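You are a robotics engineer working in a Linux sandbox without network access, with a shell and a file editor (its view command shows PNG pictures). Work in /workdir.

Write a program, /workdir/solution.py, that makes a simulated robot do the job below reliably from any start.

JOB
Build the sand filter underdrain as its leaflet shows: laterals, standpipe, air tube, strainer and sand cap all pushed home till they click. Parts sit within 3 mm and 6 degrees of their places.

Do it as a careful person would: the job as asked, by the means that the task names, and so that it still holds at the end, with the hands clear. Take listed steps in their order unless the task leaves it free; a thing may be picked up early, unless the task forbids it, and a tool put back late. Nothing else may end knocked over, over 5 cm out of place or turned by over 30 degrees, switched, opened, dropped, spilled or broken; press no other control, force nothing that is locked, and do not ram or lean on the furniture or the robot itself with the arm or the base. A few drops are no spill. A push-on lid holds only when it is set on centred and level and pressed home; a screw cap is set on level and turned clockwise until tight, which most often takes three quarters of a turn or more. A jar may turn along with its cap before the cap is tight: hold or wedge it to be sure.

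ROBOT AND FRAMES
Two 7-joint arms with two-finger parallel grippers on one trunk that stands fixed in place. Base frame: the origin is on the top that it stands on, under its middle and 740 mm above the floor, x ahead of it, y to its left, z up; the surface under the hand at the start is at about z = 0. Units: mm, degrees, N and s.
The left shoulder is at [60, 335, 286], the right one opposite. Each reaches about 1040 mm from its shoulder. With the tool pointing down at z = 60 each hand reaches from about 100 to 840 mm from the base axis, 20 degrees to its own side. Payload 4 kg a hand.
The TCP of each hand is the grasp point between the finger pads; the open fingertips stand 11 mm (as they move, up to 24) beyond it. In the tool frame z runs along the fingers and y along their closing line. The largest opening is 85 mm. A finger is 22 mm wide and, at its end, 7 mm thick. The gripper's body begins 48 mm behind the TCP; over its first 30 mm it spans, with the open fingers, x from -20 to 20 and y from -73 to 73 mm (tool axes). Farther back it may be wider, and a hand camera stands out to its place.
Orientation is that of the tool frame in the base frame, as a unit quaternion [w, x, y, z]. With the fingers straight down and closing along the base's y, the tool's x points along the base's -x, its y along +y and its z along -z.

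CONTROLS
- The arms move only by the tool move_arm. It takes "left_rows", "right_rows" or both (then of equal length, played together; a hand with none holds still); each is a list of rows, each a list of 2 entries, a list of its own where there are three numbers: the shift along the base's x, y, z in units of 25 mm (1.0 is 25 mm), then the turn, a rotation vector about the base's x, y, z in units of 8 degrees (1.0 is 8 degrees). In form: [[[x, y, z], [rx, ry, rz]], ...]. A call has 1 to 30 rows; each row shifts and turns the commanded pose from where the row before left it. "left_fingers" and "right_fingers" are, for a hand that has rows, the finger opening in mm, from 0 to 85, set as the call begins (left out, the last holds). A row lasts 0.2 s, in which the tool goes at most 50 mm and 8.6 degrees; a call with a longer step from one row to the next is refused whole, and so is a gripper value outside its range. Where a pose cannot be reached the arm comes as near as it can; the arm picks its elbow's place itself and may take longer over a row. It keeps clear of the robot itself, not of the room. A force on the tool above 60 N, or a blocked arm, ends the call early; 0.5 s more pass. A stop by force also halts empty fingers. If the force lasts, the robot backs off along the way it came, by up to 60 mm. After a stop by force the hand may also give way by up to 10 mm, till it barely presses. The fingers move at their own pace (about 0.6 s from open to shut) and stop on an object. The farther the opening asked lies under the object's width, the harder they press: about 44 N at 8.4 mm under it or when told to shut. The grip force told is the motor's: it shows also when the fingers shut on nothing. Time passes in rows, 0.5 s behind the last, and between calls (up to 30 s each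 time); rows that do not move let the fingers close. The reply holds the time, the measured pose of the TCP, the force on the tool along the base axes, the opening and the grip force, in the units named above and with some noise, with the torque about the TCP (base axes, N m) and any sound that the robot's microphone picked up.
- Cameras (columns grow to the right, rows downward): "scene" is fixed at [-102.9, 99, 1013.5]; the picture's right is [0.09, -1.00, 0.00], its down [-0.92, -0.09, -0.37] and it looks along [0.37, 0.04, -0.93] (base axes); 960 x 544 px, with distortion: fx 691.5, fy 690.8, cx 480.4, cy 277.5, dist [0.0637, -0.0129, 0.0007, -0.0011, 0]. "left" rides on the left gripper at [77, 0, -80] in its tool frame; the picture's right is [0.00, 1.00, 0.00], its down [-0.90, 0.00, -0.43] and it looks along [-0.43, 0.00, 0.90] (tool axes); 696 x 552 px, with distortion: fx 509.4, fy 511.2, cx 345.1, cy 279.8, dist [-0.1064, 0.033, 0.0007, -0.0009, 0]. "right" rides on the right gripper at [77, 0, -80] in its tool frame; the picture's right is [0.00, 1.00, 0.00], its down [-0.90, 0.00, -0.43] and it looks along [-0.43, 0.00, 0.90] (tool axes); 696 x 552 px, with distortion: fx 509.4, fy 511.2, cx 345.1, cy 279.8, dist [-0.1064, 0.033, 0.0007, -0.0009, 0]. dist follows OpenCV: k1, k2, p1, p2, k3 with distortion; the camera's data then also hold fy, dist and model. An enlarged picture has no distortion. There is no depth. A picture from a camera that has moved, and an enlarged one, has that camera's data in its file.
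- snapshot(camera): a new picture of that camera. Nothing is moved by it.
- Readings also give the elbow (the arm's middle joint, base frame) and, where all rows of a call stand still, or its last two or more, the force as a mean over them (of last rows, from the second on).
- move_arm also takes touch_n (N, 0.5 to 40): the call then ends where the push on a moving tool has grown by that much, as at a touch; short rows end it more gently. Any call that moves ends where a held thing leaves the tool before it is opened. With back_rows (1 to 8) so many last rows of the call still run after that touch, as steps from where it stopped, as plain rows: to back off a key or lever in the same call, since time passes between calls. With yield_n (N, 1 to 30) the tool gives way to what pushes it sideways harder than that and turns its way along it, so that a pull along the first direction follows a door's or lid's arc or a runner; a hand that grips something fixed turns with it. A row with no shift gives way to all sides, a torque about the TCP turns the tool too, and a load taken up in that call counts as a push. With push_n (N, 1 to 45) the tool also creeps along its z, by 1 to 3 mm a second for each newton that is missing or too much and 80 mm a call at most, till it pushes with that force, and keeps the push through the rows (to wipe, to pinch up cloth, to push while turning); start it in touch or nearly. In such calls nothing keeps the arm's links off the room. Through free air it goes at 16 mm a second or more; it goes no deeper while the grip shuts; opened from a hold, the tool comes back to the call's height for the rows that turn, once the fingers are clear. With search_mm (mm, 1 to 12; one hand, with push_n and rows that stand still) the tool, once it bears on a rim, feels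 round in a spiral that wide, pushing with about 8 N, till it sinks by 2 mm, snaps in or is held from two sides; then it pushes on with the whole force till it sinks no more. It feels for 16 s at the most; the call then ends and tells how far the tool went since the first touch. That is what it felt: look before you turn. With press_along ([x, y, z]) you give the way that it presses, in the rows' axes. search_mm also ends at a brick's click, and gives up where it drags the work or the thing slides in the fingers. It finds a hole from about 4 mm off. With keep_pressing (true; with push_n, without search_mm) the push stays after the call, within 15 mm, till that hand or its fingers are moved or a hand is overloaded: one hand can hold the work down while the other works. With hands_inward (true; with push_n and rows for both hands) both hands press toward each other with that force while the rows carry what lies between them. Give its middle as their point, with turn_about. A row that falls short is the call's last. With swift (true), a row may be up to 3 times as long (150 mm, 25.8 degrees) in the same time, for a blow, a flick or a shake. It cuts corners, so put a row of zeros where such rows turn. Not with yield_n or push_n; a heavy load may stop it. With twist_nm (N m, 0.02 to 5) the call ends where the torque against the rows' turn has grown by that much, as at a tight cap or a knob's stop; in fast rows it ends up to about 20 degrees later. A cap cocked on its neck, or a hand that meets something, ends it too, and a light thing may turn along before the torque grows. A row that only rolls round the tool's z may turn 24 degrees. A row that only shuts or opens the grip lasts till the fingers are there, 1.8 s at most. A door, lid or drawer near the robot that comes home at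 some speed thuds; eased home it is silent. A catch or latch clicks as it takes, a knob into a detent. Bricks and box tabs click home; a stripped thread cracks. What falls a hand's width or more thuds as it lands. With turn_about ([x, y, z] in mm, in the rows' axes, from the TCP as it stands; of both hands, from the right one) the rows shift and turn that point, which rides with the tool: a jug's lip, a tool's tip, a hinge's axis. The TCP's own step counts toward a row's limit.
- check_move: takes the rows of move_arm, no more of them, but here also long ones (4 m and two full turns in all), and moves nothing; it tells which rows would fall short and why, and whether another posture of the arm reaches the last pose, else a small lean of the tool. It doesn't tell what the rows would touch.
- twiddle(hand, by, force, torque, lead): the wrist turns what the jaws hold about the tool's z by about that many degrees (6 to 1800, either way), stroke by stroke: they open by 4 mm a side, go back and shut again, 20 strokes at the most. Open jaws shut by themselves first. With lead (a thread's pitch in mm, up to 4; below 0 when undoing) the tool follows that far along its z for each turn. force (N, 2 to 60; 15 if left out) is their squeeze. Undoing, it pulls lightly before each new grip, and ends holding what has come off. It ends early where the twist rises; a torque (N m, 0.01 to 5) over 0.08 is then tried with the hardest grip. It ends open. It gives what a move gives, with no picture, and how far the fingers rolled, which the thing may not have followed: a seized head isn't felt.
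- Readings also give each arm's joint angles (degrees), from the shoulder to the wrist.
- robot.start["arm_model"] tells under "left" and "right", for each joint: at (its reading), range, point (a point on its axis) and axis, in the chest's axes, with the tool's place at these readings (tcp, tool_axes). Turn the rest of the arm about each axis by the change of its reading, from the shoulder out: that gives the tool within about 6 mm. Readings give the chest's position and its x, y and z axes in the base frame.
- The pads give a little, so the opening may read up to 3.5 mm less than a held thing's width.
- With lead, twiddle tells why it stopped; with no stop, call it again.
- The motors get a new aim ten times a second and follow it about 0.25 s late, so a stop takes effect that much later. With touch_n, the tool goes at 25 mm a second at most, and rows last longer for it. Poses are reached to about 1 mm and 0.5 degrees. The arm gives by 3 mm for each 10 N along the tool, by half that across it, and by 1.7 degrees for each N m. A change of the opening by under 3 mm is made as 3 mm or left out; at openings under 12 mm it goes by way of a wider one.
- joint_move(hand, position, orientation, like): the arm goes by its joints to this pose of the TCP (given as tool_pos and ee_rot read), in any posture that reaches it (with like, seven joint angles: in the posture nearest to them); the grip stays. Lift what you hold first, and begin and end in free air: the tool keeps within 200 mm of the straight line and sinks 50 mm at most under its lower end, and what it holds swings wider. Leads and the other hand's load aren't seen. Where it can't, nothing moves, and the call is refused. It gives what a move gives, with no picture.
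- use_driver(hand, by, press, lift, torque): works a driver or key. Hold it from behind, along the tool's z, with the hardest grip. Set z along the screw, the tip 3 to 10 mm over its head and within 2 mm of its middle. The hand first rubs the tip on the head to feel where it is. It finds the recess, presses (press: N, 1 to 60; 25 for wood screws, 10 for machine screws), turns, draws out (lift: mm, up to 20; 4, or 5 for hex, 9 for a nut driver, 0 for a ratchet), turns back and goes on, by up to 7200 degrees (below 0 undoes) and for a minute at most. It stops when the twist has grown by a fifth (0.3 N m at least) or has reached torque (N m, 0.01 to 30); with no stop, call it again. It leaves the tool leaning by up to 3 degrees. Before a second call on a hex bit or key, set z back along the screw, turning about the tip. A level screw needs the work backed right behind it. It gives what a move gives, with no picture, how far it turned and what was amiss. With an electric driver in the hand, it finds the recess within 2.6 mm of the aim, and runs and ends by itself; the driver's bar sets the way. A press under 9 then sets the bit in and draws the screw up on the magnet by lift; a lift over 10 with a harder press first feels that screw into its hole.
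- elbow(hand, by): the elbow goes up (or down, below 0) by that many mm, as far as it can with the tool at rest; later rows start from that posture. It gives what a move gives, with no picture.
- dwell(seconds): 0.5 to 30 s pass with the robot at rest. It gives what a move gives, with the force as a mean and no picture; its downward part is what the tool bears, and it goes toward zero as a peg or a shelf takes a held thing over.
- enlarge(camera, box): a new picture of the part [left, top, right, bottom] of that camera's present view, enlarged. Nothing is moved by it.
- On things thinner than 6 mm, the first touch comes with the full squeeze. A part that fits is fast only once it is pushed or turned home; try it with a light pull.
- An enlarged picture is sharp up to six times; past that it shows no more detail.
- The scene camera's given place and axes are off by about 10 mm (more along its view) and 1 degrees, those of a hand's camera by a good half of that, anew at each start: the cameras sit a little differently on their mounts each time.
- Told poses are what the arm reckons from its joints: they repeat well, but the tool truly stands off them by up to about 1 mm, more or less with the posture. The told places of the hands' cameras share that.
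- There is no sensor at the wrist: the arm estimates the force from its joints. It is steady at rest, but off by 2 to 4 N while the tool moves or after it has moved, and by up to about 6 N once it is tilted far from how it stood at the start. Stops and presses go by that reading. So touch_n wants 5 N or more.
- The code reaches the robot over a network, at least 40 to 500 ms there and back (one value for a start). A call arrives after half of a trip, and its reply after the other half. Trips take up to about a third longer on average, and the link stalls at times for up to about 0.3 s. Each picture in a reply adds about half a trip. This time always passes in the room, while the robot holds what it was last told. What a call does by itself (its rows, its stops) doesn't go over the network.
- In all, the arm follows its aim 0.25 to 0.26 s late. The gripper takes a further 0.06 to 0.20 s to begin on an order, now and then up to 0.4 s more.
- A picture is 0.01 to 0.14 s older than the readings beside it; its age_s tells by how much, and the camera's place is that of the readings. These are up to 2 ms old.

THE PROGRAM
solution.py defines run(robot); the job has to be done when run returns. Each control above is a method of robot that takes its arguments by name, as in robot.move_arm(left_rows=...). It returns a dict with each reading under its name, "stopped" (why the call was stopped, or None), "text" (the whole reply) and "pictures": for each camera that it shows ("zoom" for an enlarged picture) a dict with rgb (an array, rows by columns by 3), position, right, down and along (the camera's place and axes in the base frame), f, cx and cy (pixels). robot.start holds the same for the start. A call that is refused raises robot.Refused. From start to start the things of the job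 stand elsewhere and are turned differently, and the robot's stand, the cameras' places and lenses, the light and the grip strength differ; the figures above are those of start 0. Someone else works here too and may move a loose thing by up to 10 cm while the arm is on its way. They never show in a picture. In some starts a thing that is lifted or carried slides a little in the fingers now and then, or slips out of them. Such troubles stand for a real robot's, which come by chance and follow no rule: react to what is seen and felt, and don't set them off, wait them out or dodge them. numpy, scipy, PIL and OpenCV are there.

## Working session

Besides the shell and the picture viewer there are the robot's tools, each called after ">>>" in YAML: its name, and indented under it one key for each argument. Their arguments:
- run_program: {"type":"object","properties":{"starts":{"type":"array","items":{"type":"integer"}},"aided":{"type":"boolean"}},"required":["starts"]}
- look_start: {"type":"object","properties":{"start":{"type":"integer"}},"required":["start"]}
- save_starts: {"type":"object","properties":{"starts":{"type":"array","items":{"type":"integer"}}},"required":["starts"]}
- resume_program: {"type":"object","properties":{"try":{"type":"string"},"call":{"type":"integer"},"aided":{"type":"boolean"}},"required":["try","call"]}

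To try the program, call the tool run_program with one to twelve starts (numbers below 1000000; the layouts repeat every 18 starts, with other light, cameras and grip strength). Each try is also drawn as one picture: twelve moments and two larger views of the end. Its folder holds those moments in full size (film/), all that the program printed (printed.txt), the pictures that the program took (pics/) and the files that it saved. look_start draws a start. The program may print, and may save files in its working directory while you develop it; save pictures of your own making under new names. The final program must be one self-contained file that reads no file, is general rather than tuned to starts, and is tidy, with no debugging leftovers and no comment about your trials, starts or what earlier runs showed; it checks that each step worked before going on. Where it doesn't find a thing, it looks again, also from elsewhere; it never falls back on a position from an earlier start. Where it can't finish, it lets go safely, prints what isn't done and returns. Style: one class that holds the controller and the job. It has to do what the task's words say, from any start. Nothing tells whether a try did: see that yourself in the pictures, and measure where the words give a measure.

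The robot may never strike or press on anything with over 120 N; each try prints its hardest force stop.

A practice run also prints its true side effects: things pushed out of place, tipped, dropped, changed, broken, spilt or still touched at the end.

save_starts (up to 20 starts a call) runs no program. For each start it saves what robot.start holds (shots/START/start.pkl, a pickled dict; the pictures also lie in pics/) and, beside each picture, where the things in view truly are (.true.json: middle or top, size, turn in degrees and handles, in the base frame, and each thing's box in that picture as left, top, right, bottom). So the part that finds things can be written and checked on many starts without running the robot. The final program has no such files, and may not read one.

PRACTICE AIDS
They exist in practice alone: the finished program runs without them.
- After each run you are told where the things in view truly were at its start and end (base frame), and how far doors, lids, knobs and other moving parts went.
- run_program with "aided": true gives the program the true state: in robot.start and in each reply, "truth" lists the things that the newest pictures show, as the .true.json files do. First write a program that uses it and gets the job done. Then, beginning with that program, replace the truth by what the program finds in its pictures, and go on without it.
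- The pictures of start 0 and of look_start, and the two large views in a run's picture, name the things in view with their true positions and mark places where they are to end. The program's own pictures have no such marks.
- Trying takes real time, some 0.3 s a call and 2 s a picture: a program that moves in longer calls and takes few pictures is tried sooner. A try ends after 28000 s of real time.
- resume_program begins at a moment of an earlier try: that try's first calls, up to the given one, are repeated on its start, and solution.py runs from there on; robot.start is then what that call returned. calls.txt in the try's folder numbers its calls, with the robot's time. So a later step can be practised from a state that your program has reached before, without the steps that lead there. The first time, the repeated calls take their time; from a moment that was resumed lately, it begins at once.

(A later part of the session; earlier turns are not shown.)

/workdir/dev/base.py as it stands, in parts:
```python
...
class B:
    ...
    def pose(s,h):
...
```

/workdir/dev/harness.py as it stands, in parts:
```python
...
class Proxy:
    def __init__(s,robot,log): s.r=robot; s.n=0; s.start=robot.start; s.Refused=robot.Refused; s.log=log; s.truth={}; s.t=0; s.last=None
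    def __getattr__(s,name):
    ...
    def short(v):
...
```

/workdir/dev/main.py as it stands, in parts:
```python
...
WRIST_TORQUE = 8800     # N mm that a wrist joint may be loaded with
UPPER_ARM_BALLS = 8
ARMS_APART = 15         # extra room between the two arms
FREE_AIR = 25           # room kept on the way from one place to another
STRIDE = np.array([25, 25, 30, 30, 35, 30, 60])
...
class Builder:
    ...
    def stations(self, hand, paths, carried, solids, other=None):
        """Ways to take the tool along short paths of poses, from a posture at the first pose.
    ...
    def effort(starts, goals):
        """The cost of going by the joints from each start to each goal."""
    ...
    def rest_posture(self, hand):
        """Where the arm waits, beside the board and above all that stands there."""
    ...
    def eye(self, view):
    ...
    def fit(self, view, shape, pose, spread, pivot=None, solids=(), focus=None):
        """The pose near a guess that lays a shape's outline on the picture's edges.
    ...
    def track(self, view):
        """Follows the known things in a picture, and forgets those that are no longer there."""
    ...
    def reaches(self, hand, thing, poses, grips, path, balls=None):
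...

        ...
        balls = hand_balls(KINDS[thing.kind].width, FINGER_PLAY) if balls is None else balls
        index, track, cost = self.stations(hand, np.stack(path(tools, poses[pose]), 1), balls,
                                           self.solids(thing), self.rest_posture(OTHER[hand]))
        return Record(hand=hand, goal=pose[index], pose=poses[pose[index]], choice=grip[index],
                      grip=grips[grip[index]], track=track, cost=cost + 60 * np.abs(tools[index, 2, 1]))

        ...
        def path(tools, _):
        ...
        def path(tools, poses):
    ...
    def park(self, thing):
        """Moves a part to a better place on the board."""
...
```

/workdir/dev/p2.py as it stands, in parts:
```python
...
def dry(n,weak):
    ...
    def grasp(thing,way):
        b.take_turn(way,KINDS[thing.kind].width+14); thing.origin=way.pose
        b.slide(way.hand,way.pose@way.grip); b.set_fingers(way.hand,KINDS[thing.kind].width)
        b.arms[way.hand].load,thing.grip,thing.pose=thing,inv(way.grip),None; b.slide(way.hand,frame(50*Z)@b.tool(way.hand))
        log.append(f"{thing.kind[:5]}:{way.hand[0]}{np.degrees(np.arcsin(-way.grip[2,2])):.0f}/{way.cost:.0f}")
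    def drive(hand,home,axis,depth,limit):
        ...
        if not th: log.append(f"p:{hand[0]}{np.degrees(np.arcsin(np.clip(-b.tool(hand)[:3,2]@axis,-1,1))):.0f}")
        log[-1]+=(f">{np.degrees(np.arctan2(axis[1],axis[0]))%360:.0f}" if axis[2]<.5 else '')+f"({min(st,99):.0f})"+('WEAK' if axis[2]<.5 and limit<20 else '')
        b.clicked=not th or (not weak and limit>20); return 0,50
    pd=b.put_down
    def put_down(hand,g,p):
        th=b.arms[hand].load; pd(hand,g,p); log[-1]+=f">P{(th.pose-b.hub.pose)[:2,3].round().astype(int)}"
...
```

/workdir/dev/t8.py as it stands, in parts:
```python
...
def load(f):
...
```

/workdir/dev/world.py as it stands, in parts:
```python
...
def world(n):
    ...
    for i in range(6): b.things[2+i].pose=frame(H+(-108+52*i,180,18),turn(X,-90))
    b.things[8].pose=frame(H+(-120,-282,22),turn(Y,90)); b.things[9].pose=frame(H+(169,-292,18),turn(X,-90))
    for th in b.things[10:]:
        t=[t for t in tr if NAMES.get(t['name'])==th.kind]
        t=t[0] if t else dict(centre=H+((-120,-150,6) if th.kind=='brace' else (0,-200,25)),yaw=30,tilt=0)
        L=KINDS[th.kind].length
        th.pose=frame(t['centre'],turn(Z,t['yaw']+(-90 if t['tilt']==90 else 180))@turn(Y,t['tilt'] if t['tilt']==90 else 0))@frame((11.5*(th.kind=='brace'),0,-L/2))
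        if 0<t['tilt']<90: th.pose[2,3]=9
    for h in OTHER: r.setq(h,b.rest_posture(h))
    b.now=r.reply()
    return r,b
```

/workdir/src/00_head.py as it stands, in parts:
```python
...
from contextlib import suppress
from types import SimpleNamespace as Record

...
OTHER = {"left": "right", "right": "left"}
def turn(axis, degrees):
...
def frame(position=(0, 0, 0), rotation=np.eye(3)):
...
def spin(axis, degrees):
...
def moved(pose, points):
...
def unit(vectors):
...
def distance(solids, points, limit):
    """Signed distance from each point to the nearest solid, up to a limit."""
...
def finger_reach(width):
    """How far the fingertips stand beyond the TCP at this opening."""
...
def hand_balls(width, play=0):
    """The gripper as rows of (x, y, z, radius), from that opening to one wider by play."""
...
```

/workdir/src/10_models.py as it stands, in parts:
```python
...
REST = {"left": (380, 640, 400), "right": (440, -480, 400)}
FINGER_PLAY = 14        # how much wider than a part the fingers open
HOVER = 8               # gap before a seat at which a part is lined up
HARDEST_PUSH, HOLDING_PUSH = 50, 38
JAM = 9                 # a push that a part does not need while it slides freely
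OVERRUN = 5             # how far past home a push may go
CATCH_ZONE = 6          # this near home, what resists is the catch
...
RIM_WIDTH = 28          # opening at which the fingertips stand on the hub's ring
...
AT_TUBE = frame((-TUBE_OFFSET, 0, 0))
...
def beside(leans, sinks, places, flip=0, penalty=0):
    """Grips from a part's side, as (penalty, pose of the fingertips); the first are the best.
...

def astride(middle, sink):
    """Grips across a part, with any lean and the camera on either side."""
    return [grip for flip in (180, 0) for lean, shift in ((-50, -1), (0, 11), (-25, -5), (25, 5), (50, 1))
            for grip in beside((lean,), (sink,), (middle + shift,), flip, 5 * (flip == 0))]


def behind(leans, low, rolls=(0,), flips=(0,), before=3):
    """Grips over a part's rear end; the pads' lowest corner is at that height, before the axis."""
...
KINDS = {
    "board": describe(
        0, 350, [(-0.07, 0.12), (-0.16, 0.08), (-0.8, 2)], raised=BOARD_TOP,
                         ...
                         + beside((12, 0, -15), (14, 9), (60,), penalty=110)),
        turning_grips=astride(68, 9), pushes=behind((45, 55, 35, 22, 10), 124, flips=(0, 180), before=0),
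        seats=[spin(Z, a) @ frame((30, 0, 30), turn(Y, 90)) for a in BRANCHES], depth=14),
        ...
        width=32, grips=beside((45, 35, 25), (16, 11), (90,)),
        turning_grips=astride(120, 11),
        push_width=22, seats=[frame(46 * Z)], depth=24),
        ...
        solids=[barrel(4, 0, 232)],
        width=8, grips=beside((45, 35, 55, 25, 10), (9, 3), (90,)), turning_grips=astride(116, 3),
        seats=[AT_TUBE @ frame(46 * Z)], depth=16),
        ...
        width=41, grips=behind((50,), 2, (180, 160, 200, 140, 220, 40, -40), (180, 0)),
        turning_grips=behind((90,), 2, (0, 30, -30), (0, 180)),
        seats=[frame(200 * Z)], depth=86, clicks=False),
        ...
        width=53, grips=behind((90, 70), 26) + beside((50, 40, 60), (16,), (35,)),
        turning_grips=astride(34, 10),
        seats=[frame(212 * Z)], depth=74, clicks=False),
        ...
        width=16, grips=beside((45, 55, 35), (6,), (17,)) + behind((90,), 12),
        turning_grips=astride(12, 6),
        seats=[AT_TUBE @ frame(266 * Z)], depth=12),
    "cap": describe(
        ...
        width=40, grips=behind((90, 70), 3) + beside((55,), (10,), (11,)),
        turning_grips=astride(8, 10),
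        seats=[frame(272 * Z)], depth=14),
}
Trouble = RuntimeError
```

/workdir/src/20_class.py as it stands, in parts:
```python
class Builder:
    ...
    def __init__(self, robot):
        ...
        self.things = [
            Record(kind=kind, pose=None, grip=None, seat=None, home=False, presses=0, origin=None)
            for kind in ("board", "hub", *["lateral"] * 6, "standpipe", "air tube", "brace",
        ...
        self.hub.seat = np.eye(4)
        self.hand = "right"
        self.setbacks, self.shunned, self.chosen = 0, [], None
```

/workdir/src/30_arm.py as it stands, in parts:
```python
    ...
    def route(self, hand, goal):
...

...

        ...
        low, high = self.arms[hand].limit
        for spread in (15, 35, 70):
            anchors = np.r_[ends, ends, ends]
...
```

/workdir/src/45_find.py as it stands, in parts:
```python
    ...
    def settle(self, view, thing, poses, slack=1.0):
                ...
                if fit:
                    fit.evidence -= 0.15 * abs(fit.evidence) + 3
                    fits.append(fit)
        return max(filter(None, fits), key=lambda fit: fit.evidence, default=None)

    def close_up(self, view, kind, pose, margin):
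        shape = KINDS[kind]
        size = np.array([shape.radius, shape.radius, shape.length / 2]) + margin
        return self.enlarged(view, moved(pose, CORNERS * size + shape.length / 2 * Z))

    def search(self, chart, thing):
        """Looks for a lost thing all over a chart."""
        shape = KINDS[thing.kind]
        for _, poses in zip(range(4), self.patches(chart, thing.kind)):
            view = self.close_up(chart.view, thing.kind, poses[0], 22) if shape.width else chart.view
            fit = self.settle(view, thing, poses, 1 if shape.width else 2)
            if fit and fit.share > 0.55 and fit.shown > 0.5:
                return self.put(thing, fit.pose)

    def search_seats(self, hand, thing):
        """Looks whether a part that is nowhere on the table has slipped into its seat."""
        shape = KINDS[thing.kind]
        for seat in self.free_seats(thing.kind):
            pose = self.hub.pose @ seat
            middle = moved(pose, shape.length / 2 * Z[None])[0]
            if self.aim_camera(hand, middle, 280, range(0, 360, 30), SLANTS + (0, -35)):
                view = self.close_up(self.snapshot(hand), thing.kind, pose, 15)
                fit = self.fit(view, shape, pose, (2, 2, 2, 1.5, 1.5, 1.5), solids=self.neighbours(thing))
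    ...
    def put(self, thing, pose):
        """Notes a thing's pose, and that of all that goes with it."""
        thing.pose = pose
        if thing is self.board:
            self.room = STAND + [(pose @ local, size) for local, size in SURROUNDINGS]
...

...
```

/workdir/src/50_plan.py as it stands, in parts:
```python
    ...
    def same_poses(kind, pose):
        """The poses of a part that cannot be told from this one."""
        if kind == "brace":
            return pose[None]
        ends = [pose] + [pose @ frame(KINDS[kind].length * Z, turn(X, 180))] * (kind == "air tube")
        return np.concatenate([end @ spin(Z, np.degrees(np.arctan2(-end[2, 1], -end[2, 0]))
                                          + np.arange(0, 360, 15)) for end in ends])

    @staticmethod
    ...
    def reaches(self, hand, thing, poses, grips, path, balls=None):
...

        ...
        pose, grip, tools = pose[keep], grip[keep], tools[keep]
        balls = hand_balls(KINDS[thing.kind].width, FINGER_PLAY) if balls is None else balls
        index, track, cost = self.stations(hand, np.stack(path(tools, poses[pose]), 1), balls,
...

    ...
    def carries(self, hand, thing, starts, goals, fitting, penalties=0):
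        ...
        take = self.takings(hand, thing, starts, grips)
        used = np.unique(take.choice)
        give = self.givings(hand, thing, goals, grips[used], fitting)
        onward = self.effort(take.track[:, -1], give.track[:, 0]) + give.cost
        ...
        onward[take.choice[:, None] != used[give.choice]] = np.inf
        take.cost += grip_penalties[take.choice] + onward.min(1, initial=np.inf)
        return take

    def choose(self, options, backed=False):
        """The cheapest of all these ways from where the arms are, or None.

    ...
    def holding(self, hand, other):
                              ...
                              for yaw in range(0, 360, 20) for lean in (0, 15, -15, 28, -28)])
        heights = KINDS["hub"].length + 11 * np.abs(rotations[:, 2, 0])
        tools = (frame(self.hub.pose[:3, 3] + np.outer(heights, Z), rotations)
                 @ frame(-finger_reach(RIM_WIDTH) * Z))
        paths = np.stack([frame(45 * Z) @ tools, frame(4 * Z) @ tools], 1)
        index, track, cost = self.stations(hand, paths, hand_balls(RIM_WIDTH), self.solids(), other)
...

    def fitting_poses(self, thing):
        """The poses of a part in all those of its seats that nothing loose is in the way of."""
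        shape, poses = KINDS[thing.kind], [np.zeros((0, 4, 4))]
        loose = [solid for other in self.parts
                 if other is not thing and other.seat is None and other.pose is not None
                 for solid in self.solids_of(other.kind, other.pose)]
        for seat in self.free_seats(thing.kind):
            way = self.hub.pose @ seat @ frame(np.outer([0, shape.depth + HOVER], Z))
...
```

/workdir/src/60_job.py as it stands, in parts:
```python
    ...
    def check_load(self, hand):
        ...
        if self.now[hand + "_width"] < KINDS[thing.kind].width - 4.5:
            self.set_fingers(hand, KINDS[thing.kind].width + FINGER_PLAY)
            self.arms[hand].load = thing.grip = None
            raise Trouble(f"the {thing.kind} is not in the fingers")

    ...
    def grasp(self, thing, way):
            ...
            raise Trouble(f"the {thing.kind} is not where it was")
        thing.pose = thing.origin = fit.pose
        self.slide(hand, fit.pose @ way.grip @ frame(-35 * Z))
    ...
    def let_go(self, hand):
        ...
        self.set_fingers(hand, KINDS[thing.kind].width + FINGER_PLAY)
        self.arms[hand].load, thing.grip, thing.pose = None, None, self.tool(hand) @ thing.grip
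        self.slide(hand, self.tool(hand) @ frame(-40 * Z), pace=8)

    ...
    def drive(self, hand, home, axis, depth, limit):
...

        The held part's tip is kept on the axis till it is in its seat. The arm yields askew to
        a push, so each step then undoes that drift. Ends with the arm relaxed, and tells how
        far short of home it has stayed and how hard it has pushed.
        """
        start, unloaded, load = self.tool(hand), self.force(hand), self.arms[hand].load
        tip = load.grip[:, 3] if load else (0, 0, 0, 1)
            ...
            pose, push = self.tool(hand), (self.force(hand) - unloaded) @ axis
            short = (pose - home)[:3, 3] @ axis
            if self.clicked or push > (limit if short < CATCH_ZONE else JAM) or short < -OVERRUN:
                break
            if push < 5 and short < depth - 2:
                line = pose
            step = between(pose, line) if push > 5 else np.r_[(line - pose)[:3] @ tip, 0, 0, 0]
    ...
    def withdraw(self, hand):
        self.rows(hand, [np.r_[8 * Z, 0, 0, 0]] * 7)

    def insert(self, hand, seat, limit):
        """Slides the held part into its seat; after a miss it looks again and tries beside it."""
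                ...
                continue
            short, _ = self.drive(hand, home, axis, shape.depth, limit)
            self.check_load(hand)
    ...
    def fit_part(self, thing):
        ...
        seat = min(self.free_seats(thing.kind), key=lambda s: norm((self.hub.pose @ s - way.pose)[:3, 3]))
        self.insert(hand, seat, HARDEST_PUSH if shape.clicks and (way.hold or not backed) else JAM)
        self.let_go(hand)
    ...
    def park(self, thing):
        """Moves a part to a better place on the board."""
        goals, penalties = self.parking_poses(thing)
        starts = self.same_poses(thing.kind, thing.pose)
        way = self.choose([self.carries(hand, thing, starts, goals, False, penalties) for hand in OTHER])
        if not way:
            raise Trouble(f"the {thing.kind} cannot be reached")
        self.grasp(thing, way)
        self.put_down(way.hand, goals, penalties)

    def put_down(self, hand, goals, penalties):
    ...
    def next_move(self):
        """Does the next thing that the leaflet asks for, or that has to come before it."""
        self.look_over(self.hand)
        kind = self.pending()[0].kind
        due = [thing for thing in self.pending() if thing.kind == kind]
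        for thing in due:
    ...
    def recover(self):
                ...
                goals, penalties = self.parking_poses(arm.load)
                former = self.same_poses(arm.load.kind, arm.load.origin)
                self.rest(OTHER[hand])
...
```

```bash
cd /workdir; cp -r src src_v1; python3 - <<'E'
import re
def sub(f,a,b,n=1):
    s=open(f).read(); assert s.count(a)>=1,(f,a); 
    if n==1: assert s.count(a)==1,(f,a,s.count(a))
    open(f,'w').write(s.replace(a,b))
m='src/10_models.py'
sub(m,'''def astride(middle, sink):
    """Grips across a part, with any lean and the camera on either side."""
    return [grip for flip in (180, 0) for lean, shift in ((-50, -1), (0, 11), (-25, -5), (25, 5), (50, 1))
            for grip in beside((lean,), (sink,), (middle + shift,), flip, 5 * (flip == 0))]
''','''def astride(middle, sinks, rolls=(0,), leans=range(0, 181, 15)):
    """Grips across a part's middle from any side; the fingertips sink that far past it."""
    return [(20 + 25 * i + abs(shift) + abs(roll) / 2, spin(Z, roll) @ frame(middle * Z, turn(Y, lean))
             @ frame((shift, 0, sink), turn(Z, flip)))
            for i, sink in enumerate(sinks) for shift in (0, 7, -7) for roll in rolls
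            for lean in leans for flip in (0, 180)]
''')
sub(m,'turning_grips=astride(68, 9)','turning_grips=astride(68, (9, 4))')
sub(m,'turning_grips=astride(120, 11)','turning_grips=astride(120, (11, 5))')
sub(m,'turning_grips=astride(116, 3)','turning_grips=astride(116, (3, 0))')
sub(m,'turning_grips=behind((90,), 2, (0, 30, -30), (0, 180))','turning_grips=astride(6, (4, 2), (0, 22, -22, 44, -44), range(135, 226, 15))')
sub(m,'turning_grips=astride(34, 10)','turning_grips=astride(32, (14, 8, 3))')
sub(m,'turning_grips=astride(12, 6)','turning_grips=astride(13, (6, 3))')
sub(m,'turning_grips=astride(8, 10)','turning_grips=astride(9, (7, 4, 2))')
sub(m,'FINGER_PLAY = 14        # how much wider than a part the fingers open','FINGER_PLAY = (14, 7)   # how much wider than a part the fingers open: as a rule, and in a tight place')
sub(m,'seats=[AT_TUBE @ frame(266 * Z)], depth=12)','seats=[AT_TUBE @ frame(267 * Z)], depth=11)')
sub(m,'seats=[frame(272 * Z)], depth=14)','seats=[frame(271 * Z)], depth=15)')
c='src/20_class.py'
sub(c,'origin=None','last=None')
sub(c,'self.hand = "right"','self.hand, self.play = "right", FINGER_PLAY[0]')
a='src/30_arm.py'
sub(a,'for spread in (15, 35, 70):','for spread in (15, 35, 70, 10, 25, 50):')
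p='src/50_plan.py'
sub(p,'''        if kind == "brace":
            return pose[None]
        ends = [pose] + [pose @ frame(KINDS[kind].length * Z, turn(X, 180))] * (kind == "air tube")
        return np.concatenate([end @ spin(Z, np.degrees(np.arctan2(-end[2, 1], -end[2, 0]))
                                          + np.arange(0, 360, 15)) for end in ends])
''','''        if kind == "brace":
            return pose[None]
        return pose @ spin(Z, np.degrees(np.arctan2(-pose[2, 1], -pose[2, 0])) + np.arange(0, 360, 15))
''')
sub(p,'hand_balls(KINDS[thing.kind].width, FINGER_PLAY)','hand_balls(KINDS[thing.kind].width, self.play)')
sub(p,'''        used = np.unique(take.choice)
''','''        take.cost += grip_penalties[take.choice]
        used = take.choice[np.argsort(take.cost)]
        sorts = used if fitting else grips[used, :3, :3].round(2) + 0
        used = used[np.sort(np.unique(sorts, axis=0, return_index=True)[1])[:24]] if len(used) else used
''')
sub(p,'take.cost += grip_penalties[take.choice] + onward.min(1, initial=np.inf)','take.cost += onward.min(1, initial=np.inf)')
sub(p,'''        heights = KINDS["hub"].length + 11 * np.abs(rotations[:, 2, 0])
        tools = (frame(self.hub.pose[:3, 3] + np.outer(heights, Z), rotations)
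                 @ frame(-finger_reach(RIM_WIDTH) * Z))
''','''        low_edge = np.outer(np.sign(rotations[:, 2, 0].round(3)), 10 * X)
        tools = (frame(self.hub.pose[:3, 3] + KINDS["hub"].length * Z, rotations)
                 @ frame(low_edge - finger_reach(RIM_WIDTH) * Z))
''')
j='src/60_job.py'
sub(j,'+ FINGER_PLAY','+ self.play',0)
sub(j,'''            self.arms[hand].load = thing.grip = None
''','''            self.arms[hand].load, thing.grip, thing.last = None, None, self.tool(hand) @ thing.grip
''')
sub(j,'thing.pose = thing.origin = fit.pose','self.put(thing, fit.pose)')
sub(j,'arm.load.origin','arm.load.last')
sub(j,'''        self.arms[hand].load, thing.grip, thing.pose = None, None, self.tool(hand) @ thing.grip
''','''        self.put(thing, self.tool(hand) @ thing.grip)
        self.arms[hand].load = thing.grip = None
''')
sub(j,'''        self.rows(hand, [np.r_[8 * Z, 0, 0, 0]] * 7)
''','''        """Lifts a hand off what it has pressed on; losing that touch may cut a move short."""
        above = frame(50 * Z) @ self.tool(hand)
        if self.slide(hand, above, pace=8):
            self.slide(hand, above, pace=8)
''')
sub(j,'''        goals, penalties = self.parking_poses(thing)
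        starts = self.same_poses(thing.kind, thing.pose)
        way = self.choose([self.carries(hand, thing, starts, goals, False, penalties) for hand in OTHER])
        if not way:
            raise Trouble(f"the {thing.kind} cannot be reached")
        self.grasp(thing, way)
        self.put_down(way.hand, goals, penalties)
''','''        def away(other):
            return self.clearance(other.kind, other.pose[None], self.solids_of(thing.kind, thing.pose), 99)[0]

        near = [other for other in sorted(self.loose(thing), key=away) if away(other) < 70]
        for part, self.play in product([thing] + near[:2], FINGER_PLAY):
            goals, penalties = self.parking_poses(part)
            starts = self.same_poses(part.kind, part.pose)
            way = self.choose([self.carries(hand, part, starts, goals, False, penalties) for hand in OTHER])
            if way:
                self.grasp(part, way)
                return self.put_down(way.hand, goals, penalties)
        raise Trouble(f"the {thing.kind} cannot be reached")
''')
sub(j,'"""Moves a part to a better place on the board."""','"""Moves a part to a better place on the board, or else a neighbour that is in its way."""')
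sub(j,'''        self.look_over(self.hand)
''','''        self.look_over(self.hand)
        self.play = FINGER_PLAY[0]
''')
sub(p,'''        loose = [solid for other in self.parts
                 if other is not thing and other.seat is None and other.pose is not None
                 for solid in self.solids_of(other.kind, other.pose)]
''','''        loose = [solid for other in self.loose(thing) for solid in self.solids_of(other.kind, other.pose)]
''')
sub(p,'''    def fitting_poses(self, thing):''','''    def loose(self, without):
        return [thing for thing in self.parts
                if thing is not without and thing.seat is None and thing.pose is not None]

    def fitting_poses(self, thing):''')
sub('src/00_head.py','from types import','from itertools import product\nfrom types import')
f='src/45_find.py'
sub(f,'''        thing.pose = pose
        if thing is self.board:''','''        thing.pose = thing.last = pose
        if thing is self.board:''')
sub(f,'''            if fit and fit.share > 0.55 and fit.shown > 0.5:
                return self.put(thing, fit.pose)
''','''            if fit and fit.share > 0.55 and fit.shown > 0.5:
                return self.put(thing, self.right_way_round(thing, fit.pose))

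    def right_way_round(self, thing, pose):
        """The air tube's ends look alike. In its rack the lower one points inward; then it is followed."""
        if thing.kind != "air tube":
            return pose
        foot = (self.board.pose if thing.last is None else thing.last)[:2, 3]
        return min(pose, pose @ frame(KINDS[thing.kind].length * Z, turn(X, 180)),
                   key=lambda end: norm(end[:2, 3] - foot))
''')
sub(f,'''                if fit:
                    fit.evidence -= 0.15 * abs(fit.evidence) + 3
                    fits.append(fit)
        return max(filter(None, fits), key=lambda fit: fit.evidence, default=None)
''','''                if fit:
                    fit.evidence -= 0.15 * abs(fit.evidence) + 3
                    fit.pose = self.grounded(view, thing, fit.pose)
                    fits.append(fit)
        return max(filter(None, fits), key=lambda fit: fit.evidence, default=None)

    def grounded(self, view, thing, pose):
        """A pose shifted along the line of sight, which a picture tells least of, till it has support."""
        circle = turn(Z, np.arange(0, 360, 15)) @ X
        skin = np.concatenate([offset * X + r * circle + z * Z for offset, section in KINDS[thing.kind].turned
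                               for a, b in loop(section) for r, z in np.linspace(a, b, 12)])
        shifts = np.outer(np.arange(-8, 8, 0.4), unit(pose[:3, 3] - self.eye(view)[:3, 3]))
        sunk = distance(self.solids(thing), moved(pose, skin) + shifts[:, None], 1).min(1) < -0.2
        return frame(shifts[sunk.argmax()]) @ pose if sunk.any() and not sunk[0] else pose
''')
E
sed -i 's/thing.origin=way.pose/thing.last=way.pose/' dev/p2.py; cat dev/build.sh; bash dev/build.sh
```

```text
#!/bin/bash
cd /workdir; cat src/[0-9]*.py > dev/main.py; python3 -c "import sys; sys.path.insert(0,'dev'); import main" && wc -l dev/main.py
1557 dev/main.py
```

```bash
cd /workdir; cat > dev/ed.py <<'E'
def sub(f,a,b,n=1):
    f='/workdir/src/'+f; s=open(f).read(); assert s.count(a)>=1,(f,a)
    if n==1: assert s.count(a)==1,(f,a,s.count(a))
    open(f,'w').write(s.replace(a,b))
H,MO,C,A,S,F,P,J='00_head.py 10_models.py 20_class.py 30_arm.py 40_sight.py 45_find.py 50_plan.py 60_job.py'.split()
E
cd dev; python3 - <<'E'
from ed import *
sub(J,'''            short = (pose - home)[:3, 3] @ axis
            if self.clicked or push > (limit if short < CATCH_ZONE else JAM) or short < -OVERRUN:
                break
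''','''            short = (pose - home)[:3, 3] @ axis
            backed = axis[2] > 0.5 or self.force(OTHER[hand])[2] > HOLDING_PUSH / 2
            if self.clicked or push > (limit if backed and short < CATCH_ZONE else JAM) or short < -OVERRUN:
                break
''')
sub(J,'def insert(self, hand, seat, limit):','def insert(self, hand, seat):')
sub(J,'short, _ = self.drive(hand, home, axis, shape.depth, limit)','short, _ = self.drive(hand, home, axis, shape.depth, HARDEST_PUSH if shape.clicks else JAM)')
sub(J,'self.insert(hand, seat, HARDEST_PUSH if shape.clicks and (way.hold or not backed) else JAM)','self.insert(hand, seat)')
sub(J,'''        The held part's tip is kept on the axis till it is in its seat. The arm yields askew to
        a push, so each step then undoes that drift. Ends with the arm relaxed, and tells how
        far short of home it has stayed and how hard it has pushed.
''','''        The held part's tip is kept on the axis till it is in its seat. The arm yields askew to
        a push, so each step then undoes that drift. A level push is firm only while the other
        hand holds the hub. Ends with the arm relaxed, and tells how far short of home it has
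        stayed and how hard it has pushed.
''')
E
python3 - <<'E'
s=open('/workdir/dev/world.py').read()
s=s.replace("b.things[9].pose=frame(H+(169,-292,18),turn(X,-90))","b.things[9].pose=frame(H+(169,-60,18),turn(X,90))")
s=s.replace("        if 0<t['tilt']<90: th.pose[2,3]=9\n","        if 0<t['tilt']<90:\n            c=frame(t['centre']); th.pose=c@spin(Y,-t['tilt'])@inv(c)@th.pose\n")
s=s.replace("dict(centre=H+((-120,-150,6) if th.kind=='brace' else (0,-200,25)),yaw=30,tilt=0)","dict(centre=H+((-120,-150,6) if th.kind=='brace' else (0,-200,25)),yaw=30,tilt=0)")
open('/workdir/dev/world.py','w').write(s)
s=open('/workdir/dev/p2.py').read()
s=s.replace("('WEAK' if axis[2]<.5 and limit<20 else '')","('WEAK' if axis[2]<.5 and not held[0] else '')").replace("(not weak and limit>20); return 0,50","(not weak and limit>20 and (axis[2]>.5 or held[0])); held[0]=0; return 0,50")
s=s.replace("    pd=b.put_down\n","    held=[0]; hh=b.hold_hub\n    def hold_hub(h,o): hh(h,o); held[0]=1\n    b.hold_hub=hold_hub\n    pd=b.put_down\n")
s=s.replace("b.take_turn(way,KINDS[thing.kind].width+14)","b.take_turn(way,KINDS[thing.kind].width+b.play)").replace("/{way.cost:.0f}\")","/{way.cost:.0f}\"+'T'*(b.play<10))")
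open('/workdir/dev/p2.py','w').write(s)
E
grep -h "settle b" ../runs/020_start7/log.txt | head -3; bash build.sh; (timeout 560 python3 p2.py 0 4 10 14 6 > /tmp/a.txt 2>&1 &  timeout 560 python3 p2.py 0 5 17 16 2 > /tmp/b.txt 2>&1; wait); cat /tmp/a.txt /tmp/b.txt | cut -c1-900
```

```text
   7   18.2   settle board 0.62 0.91 [289.8 109.5   8.3] [0. 0. 1.] 
  57   90.2   settle brace 0.83 1.00 [209.6 -18.4   8.7] [ 0. -0.  1.] err [-1.6 -0.7 -0.3] tilt 0.1/0
  58   90.2   settle basket 0.85 1.00 [154.6 114.8   8.8] [ 0. -0.  1.] err [-1.4 -0.2 -0.2] tilt 0.1/0
1559 dev/main.py
5 sim 791 cpu 87 baske:r50/-31>P[  80 -190] strai:r-0/25>P[ 93 130] cap:l70/-17>P[ -80 -150] later:l45/127>30(52) later:r-15/223>150(52)WEAK p:r10>150(47) later:l45/145>90(54) later:l45/149>270(54) later:l35/158>330(44) later:l35/149>210(51) stand:r45/91(53) air t:r35/174(37) brace:l50/110(61) baske:r50/59(53) strai:r45/88(52) cap:r70/76(87)
17 sim 729 cpu 21 brace:r60/46>P[-80 130] later:l45/100>30(53) later:l55/170>90(59) later:l45/148>210(55) later:l45/165>270(56) later:l35/172>330(41) later:r-15/205>150(49)WEAK p:r55>150(50) stand:r45/88(56) air t:r35/143(42) brace:r50/88(60) baske:l50/62(60) strai:l35/149(46) cap:l55/71(60)bash:  4905 Killed                     timeout 560 python3 p2.py 0 5 17 16 2 > /tmp/b.txt 2>&1
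```

```bash
cd /workdir/dev; free -m; cat > p7.py <<'E'
from p6 import *
import resource
def T(name,f):
    def g(*a,**k):
        t=time.time(); r=f(*a,**k); print(name,[getattr(x,'shape',None) or getattr(x,'kind',None) or (x if isinstance(x,str) else '') for x in a],f'{time.time()-t:.1f}s',resource.getrusage(0).ru_maxrss//1000,'MB',len(r.cost) if hasattr(r,'cost') else '',flush=True); return r
    return g
r,b=world(int(sys.argv[1]))
for n in ('takings','givings','parking_poses'): setattr(b,n,T(n,getattr(b,n)))
b.grasp=lambda t,w:print('GRASP',t.kind,w.hand,w.cost,(w.pose@w.grip)[:3],b.play); b.put_down=lambda *a:None
for k in sys.argv[2:]: b.park([t for t in b.parts if t.kind==k][0])
E
timeout 300 python3 p7.py 4 cap brace
```

```text
               total        used        free      shared  buff/cache   available
Mem:            3984         233        3853          13          44        3751
Swap:              0           0           0
takings ['left', 'cap', (120, 4, 4), (3, 4, 4)] 0.3s 158 MB 1890
givings ['left', 'cap', (24, 4, 4), (3, 4, 4), ''] 0.1s 158 MB 1123
takings ['right', 'cap', (120, 4, 4), (3, 4, 4)] 0.3s 175 MB 2056
givings ['right', 'cap', (24, 4, 4), (3, 4, 4), ''] 0.1s 175 MB 951
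parking_poses ['cap'] 0.9s 175 MB 
takings ['left', 'cap', (24, 4, 4), (237, 4, 4)] 0.3s 175 MB 1472
givings ['left', 'cap', (120, 4, 4), (7, 4, 4), ''] 0.7s 268 MB 4446
takings ['right', 'cap', (24, 4, 4), (237, 4, 4)] 0.3s 268 MB 1584
givings ['right', 'cap', (120, 4, 4), (7, 4, 4), ''] 0.6s 268 MB 3916
GRASP cap right 19.31128633901423 [[  0.9  -0.   -0.4 117.9]
 [ -0.   -1.    0.   19. ]
 [ -0.4  -0.   -0.9  33.6]] 14
takings ['left', 'brace', (56, 4, 4), (14, 4, 4)] 0.8s 288 MB 4782
givings ['left', 'brace', (1, 4, 4), (14, 4, 4), ''] 0.0s 288 MB 82
takings ['right', 'brace', (56, 4, 4), (14, 4, 4)] 0.7s 288 MB 4270
givings ['right', 'brace', (1, 4, 4), (14, 4, 4), ''] 0.0s 288 MB 78
parking_poses ['brace'] 1.6s 288 MB 
takings ['left', 'brace', (1, 4, 4), (434, 4, 4)] 0.2s 288 MB 494
givings ['left', 'brace', (56, 4, 4), (17, 4, 4), ''] 1.5s 389 MB 9010
takings ['right', 'brace', (1, 4, 4), (434, 4, 4)] 0.4s 389 MB 2200
givings ['right', 'brace', (56, 4, 4), (24, 4, 4), ''] 2.7s 595 MB 17509
GRASP brace right 37.700833209190165 [[ -0.9   0.2   0.3 143.6]
 [  0.2   1.   -0.1 129. ]
 [ -0.3  -0.   -1.   35.1]] 14
```

```bash
cd /workdir/dev; python3 - <<'E'
from ed import *
s=open('/workdir/src/50_plan.py').read()
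i=s.index('        take.cost += grip_penalties[take.choice]\n'); j=s.index('        return take\n')
s=s[:i]+'''        take.cost += grip_penalties[take.choice]
        onward, tried = np.full(len(take.cost), np.inf), []
        for choice in dict.fromkeys(take.choice[np.argsort(take.cost)]):
            alike = not fitting and any(np.allclose(grips[choice, :3, :3], grips[k, :3, :3]) for k in tried)
            if alike or len(tried) == 20:
                continue
            tried.append(choice)
            give, ways = self.givings(hand, thing, goals, grips[choice][None], fitting), take.choice == choice
            give.cost += np.broadcast_to(penalties, len(goals))[give.goal]
            onward[ways] = (self.effort(take.track[ways, -1], give.track[:, 0]) + give.cost).min(1, initial=np.inf)
        take.cost += onward
'''+s[j:]
open('/workdir/src/50_plan.py','w').write(s)
E
bash build.sh; timeout 300 python3 p7.py 4 cap brace | grep -v givings
```

```text
1561 dev/main.py
takings ['left', 'cap', (120, 4, 4), (3, 4, 4)] 0.3s 162 MB 1890
takings ['right', 'cap', (120, 4, 4), (3, 4, 4)] 0.3s 177 MB 2056
parking_poses ['cap'] 1.1s 177 MB 
takings ['left', 'cap', (24, 4, 4), (237, 4, 4)] 0.3s 177 MB 1472
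takings ['right', 'cap', (24, 4, 4), (237, 4, 4)] 0.4s 181 MB 1584
GRASP cap right 19.311286339014238 [[  0.9  -0.   -0.4 117.9]
 [ -0.   -1.    0.   19. ]
 [ -0.4  -0.   -0.9  33.6]] 14
takings ['left', 'brace', (56, 4, 4), (14, 4, 4)] 0.9s 287 MB 4782
takings ['right', 'brace', (56, 4, 4), (14, 4, 4)] 0.7s 287 MB 4270
parking_poses ['brace'] 2.0s 287 MB 
takings ['left', 'brace', (1, 4, 4), (434, 4, 4)] 0.2s 287 MB 494
takings ['right', 'brace', (1, 4, 4), (434, 4, 4)] 0.4s 287 MB 2200
GRASP brace right 37.70083320919017 [[ -0.9   0.2   0.3 143.6]
 [  0.2   1.   -0.1 129. ]
 [ -0.3  -0.   -1.   35.1]] 14
```

```bash
cd /workdir/dev; export OMP_NUM_THREADS=1 OPENBLAS_NUM_THREADS=1; (timeout 570 python3 p2.py 0 4 10 14 6 0 1 3 7 8 > /tmp/a.txt 2>&1 &  timeout 570 python3 p2.py 0 5 16 2 9 11 12 13 15 > /tmp/b.txt 2>&1; wait); cat /tmp/a.txt /tmp/b.txt | sed 's/later/L/g' | cut -c1-520
```

```text
4 sim 868 cpu 50 brace:r75/29>P[-100 -170] baske:r90/-30>P[  80 -190] strai:r-15/37>P[ 69 137] cap:r45/56>P[-80 130] L:l45/100>30(50) L:l45/151>90(58) L:l45/153>270(56) L:l45/157>330(48) L:l25/169>210(51) L:r-15/218>150(49)WEAK p:l45>150(57) stand:r45/89(57) air t:r35/160(39) brace:r50/102(54) baske:r50/60(51) strai:r45/103(51) cap:r90/57(99)
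10 sim 785 cpu 41 brace:r50/32>P[-80 130] baske:r50/-59>P[-100 -170] L:l45/94>30(50) L:l45/123>90(65) L:l45/132>270(54) L:l35/154>210(51) L:l35/150>330(48) L:l-0/234>150(46) stand:r45/89(58) air t:r35/147(40) brace:r50/89(56) baske:r50/54(53) strai:l-0/34>P[ -11 -257] strai:l45/85(55) cap:r70/67(85)
14 sim 869 cpu 43 brace:l90/32>P[-100 -170] strai:r45/8>P[ 80 130] cap:r70/-28>P[  80 -150] L:l45/99>30(50) L:l45/151>90(58) L:l45/152>270(55) L:l45/148>330(48) L:l25/169>210(51) L:r-15/218>150(49)WEAK p:l45>150(57) stand:r45/89(57) air t:r35/160(39) brace:r50/92(54) baske:r-15/43>P[ -78 -158] baske:l50/133(55) strai:r90/56(99) cap:r70/65(86)
6 sim 795 cpu 30 brace:l50/14>P[-100 -170] L:l45/114>30(53) L:l55/170>90(59) L:l45/154>210(55) L:l45/165>270(56) L:l35/172>330(41) L:r-15/205>150(49)WEAK p:r55>150(50) stand:r45/88(56) air t:r35/143(42) brace:l50/97(54) baske:l-15/10>P[ -12 -292] baske:r50/79(52) strai:l45/91(53) cap:r70/69(87)
0 sim 730 cpu 31 brace:r50/23>P[-100 -170] strai:r45/-19>P[ 80 130] cap:r70/-3>P[-80 130] L:l45/94>30(50) L:l45/127>90(65) L:l45/132>270(54) L:l35/153>210(51) L:l35/164>330(48) L:l-0/234>150(46) stand:r45/89(58) air t:r35/149(40) brace:r50/103(52) baske:r90/60(99) strai:r90/51(99) cap:r90/55(99)
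1 sim 776 cpu 47 brace:r90/30>P[  80 -170] baske:r50/-55>P[-100 -170] strai:r45/-11>P[ 80 130] cap:r70/-5>P[-80 130] L:l45/100>30(53) L:l55/170>90(59) L:l45/150>210(55) L:l45/164>270(56) L:l35/172>330(41) L:r-15/205>150(49)WEAK p:r55>150(50) stand:r45/88(56) air t:r35/143(42) brace:r50/115(55) baske:r50/58(52) strai:r90/48(99) cap:r90/55(99)
3 sim 724 cpu 18 strai:r15/16>P[  80 -203] L:l45/100>30(53) L:l55/170>90(59) L:l45/148>210(55) L:l35/168>270(46) L:l35/172>330(41) L:r-15/205>150(49)WEAK p:r55>150(50) stand:r45/88(56) air t:r35/143(42) brace:l50/135(54) baske:r50/54(52) strai:l45/132(53) cap:l70/69(99)
7 sim 869 cpu 48 baske:r50/-39>P[  80 -190] strai:r-15/46>P[ 69 136] cap:r70/9>P[-80 130] L:l45/101>30(50) L:l45/152>90(58) L:l45/153>270(56) L:l45/157>330(48) L:l25/169>210(51) L:r-15/218>150(49)WEAK p:l45>150(57) stand:r45/89(57) air t:r35/160(39) brace:l90/56>P[-100 -170] brace:l50/95(51) baske:r50/61(51) strai:r45/103(51) cap:r90/57(99)
8 sim 823 cpu 40 brace:l50/36>P[  80 -170] strai:r45/32>P[ 80 130] cap:r70/10>P[-80 130] L:l45/99>30(50) L:l45/152>90(58) L:l45/155>270(55) L:l45/148>330(48) L:r-15/210>150(49)WEAK p:l45>150(57) L:l-0/230>210(91)WEAK p:l10>210(42) stand:r45/89(57) air t:r35/160(39) brace:r50/92(56) baske:r50/52(51) strai:r90/48(99) cap:r90/58(99)
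5 sim 791 cpu 36 baske:r50/-31>P[  80 -190] strai:r-0/25>P[ 93 130] cap:l70/-17>P[ -80 -150] L:l45/127>30(52) L:r-15/223>150(52)WEAK p:r10>150(47) L:l45/145>90(54) L:l45/149>270(54) L:l35/158>330(44) L:l35/149>210(51) stand:r45/91(53) air t:r35/174(37) brace:l50/110(61) baske:r50/59(53) strai:r45/88(52) cap:r70/76(87)
16 sim 950 cpu 54 brace:l50/21>P[ 100 -170] baske:r50/-3>P[ 80 130] cap:r70/9>P[-80 130] L:l45/113>30(50) L:l45/177>330(48) L:l45/151>270(55) L:l25/184>210(51) L:r-15/207>90(59)WEAK p:l45>90(64) L:r-15/218>150(49)WEAK p:l45>150(57) stand:r45/89(57) air t:r35/160(39) brace:l50/87(51) baske:r50/53(51) strai:l-15/26>P[ -11 -256] strai:l45/88(51) cap:r70/67(86)
2 sim 779 cpu 31 baske:r50/-5>P[  80 -130] L:l45/112>30(52) L:r-15/223>150(52)WEAK p:r10>150(47) L:l45/145>90(54) L:l45/151>270(54) L:l25/169>330(43) L:l35/149>210(51) stand:r45/91(53) air t:r35/174(37) brace:l90/37>P[-100 -170] brace:l50/90(54) baske:r50/55(53) strai:r35/169(48) cap:r70/70(88)
9 sim 882 cpu 47 brace:l50/27>P[-100 -190] baske:l50/-29>P[  80 -190] strai:r30/46>P[-93 130] cap:r70/12>P[ 80 130] L:l45/99>30(50) L:l45/151>90(58) L:l45/153>270(56) L:l45/157>330(48) L:l25/169>210(51) L:r-15/218>150(49)WEAK p:l45>150(57) stand:r45/89(57) air t:r35/160(39) brace:l50/99(58) baske:r50/61(51) strai:r45/103(51) cap:r90/55(99)
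11 sim 775 cpu 40 baske:r50/-40>P[  80 -190] cap:r70/5>P[-80 130] L:l45/100>30(53) L:l55/170>90(59) L:l45/148>210(55) L:l45/168>270(56) L:l35/172>330(41) L:r-15/205>150(49)WEAK p:r55>150(50) stand:r45/88(56) air t:r35/143(43) brace:r50/93(60) baske:l50/62(60) strai:l-0/24>P[ 151 -184] strai:l45/77(53) cap:r90/65(99)
12 sim 833 cpu 42 brace:r50/20>P[  80 -170] baske:r50/6>P[ 80 130] strai:r45/29>P[ -80 -190] L:l45/114>30(50) L:l45/177>330(48) L:l45/150>270(55) L:l25/184>210(51) L:r-15/207>90(59)WEAK p:l45>90(64) L:r-15/218>150(49)WEAK p:l45>150(57) stand:r45/89(57) air t:r35/160(39) brace:r50/99(54) baske:r90/50(99) strai:r55/74(55) cap:r70/77(86)
13 sim 845 cpu 39 baske:r90/-34>P[  80 -190] strai:r15/25>P[-93 130] L:l45/100>30(50) L:l45/151>90(58) L:l45/153>270(56) L:l45/157>330(48) L:l25/169>210(51) L:r-15/218>150(49)WEAK p:l45>150(57) stand:r45/89(57) air t:r35/160(39) brace:l75/49>P[-100 -150] brace:r50/97(54) baske:r50/61(51) strai:r45/103(51) cap:r70/74(89)
15 sim 709 cpu 22 brace:r75/49>P[-80 130] L:l45/100>30(53) L:l55/170>90(59) L:l45/148>210(55) L:l45/165>270(56) L:l35/172>330(41) L:r-15/205>150(49)WEAK p:r55>150(50) stand:r45/88(56) air t:r25/204(33) brace:r50/88(60) baske:l50/61(60) strai:l45/98(53) cap:l70/69(99)
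```

```bash
cd /workdir/dev; python3 - <<'E'
from ed import *
sub(P,'''        index, track, cost = self.stations(hand, np.stack(path(tools, poses[pose]), 1), balls,
                                           self.solids(thing), self.rest_posture(OTHER[hand]))
''','''        paths, solids = np.stack(path(tools, poses[pose]), 1), self.solids(thing)
        other, found = self.rest_posture(OTHER[hand]), []
        for first in range(0, len(paths) + 1, BATCH):
            index, track, cost = self.stations(hand, paths[first:first + BATCH], balls, solids, other)
            found.append((first + index, track, cost))
        index, track, cost = map(np.concatenate, zip(*found))
''')
sub(MO,'UPPER_ARM_BALLS = 8\n','UPPER_ARM_BALLS = 8\nBATCH = 120             # paths that are examined at once\n')
E
bash build.sh; timeout 300 python3 p7.py 4 cap brace | grep -v givings | grep MB; cat > ../solution.py <<'E'
import sys,os
sys.path.insert(0,'/workdir/dev')
import main as M, harness
M.print=lambda *a:None
def run(robot):
    harness.go(robot,M)
E
cp ../solution.py wrap.py; df -h /workdir | tail -1; du -sh ../runs
```

```text
1566 dev/main.py
takings ['left', 'cap', (120, 4, 4), (3, 4, 4)] 0.3s 134 MB 1890
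takings ['right', 'cap', (120, 4, 4), (3, 4, 4)] 0.3s 144 MB 2056
parking_poses ['cap'] 1.0s 144 MB 
takings ['left', 'cap', (24, 4, 4), (237, 4, 4)] 0.5s 144 MB 1472
takings ['right', 'cap', (24, 4, 4), (237, 4, 4)] 0.6s 144 MB 1584
takings ['left', 'brace', (56, 4, 4), (14, 4, 4)] 0.8s 144 MB 4782
takings ['right', 'brace', (56, 4, 4), (14, 4, 4)] 0.7s 144 MB 4270
parking_poses ['brace'] 2.0s 144 MB 
takings ['left', 'brace', (1, 4, 4), (434, 4, 4)] 0.2s 144 MB 494
takings ['right', 'brace', (1, 4, 4), (434, 4, 4)] 0.4s 144 MB 2200
/dev/vda        252G  2.7G   79G   4% /
1.3G	../runs
```

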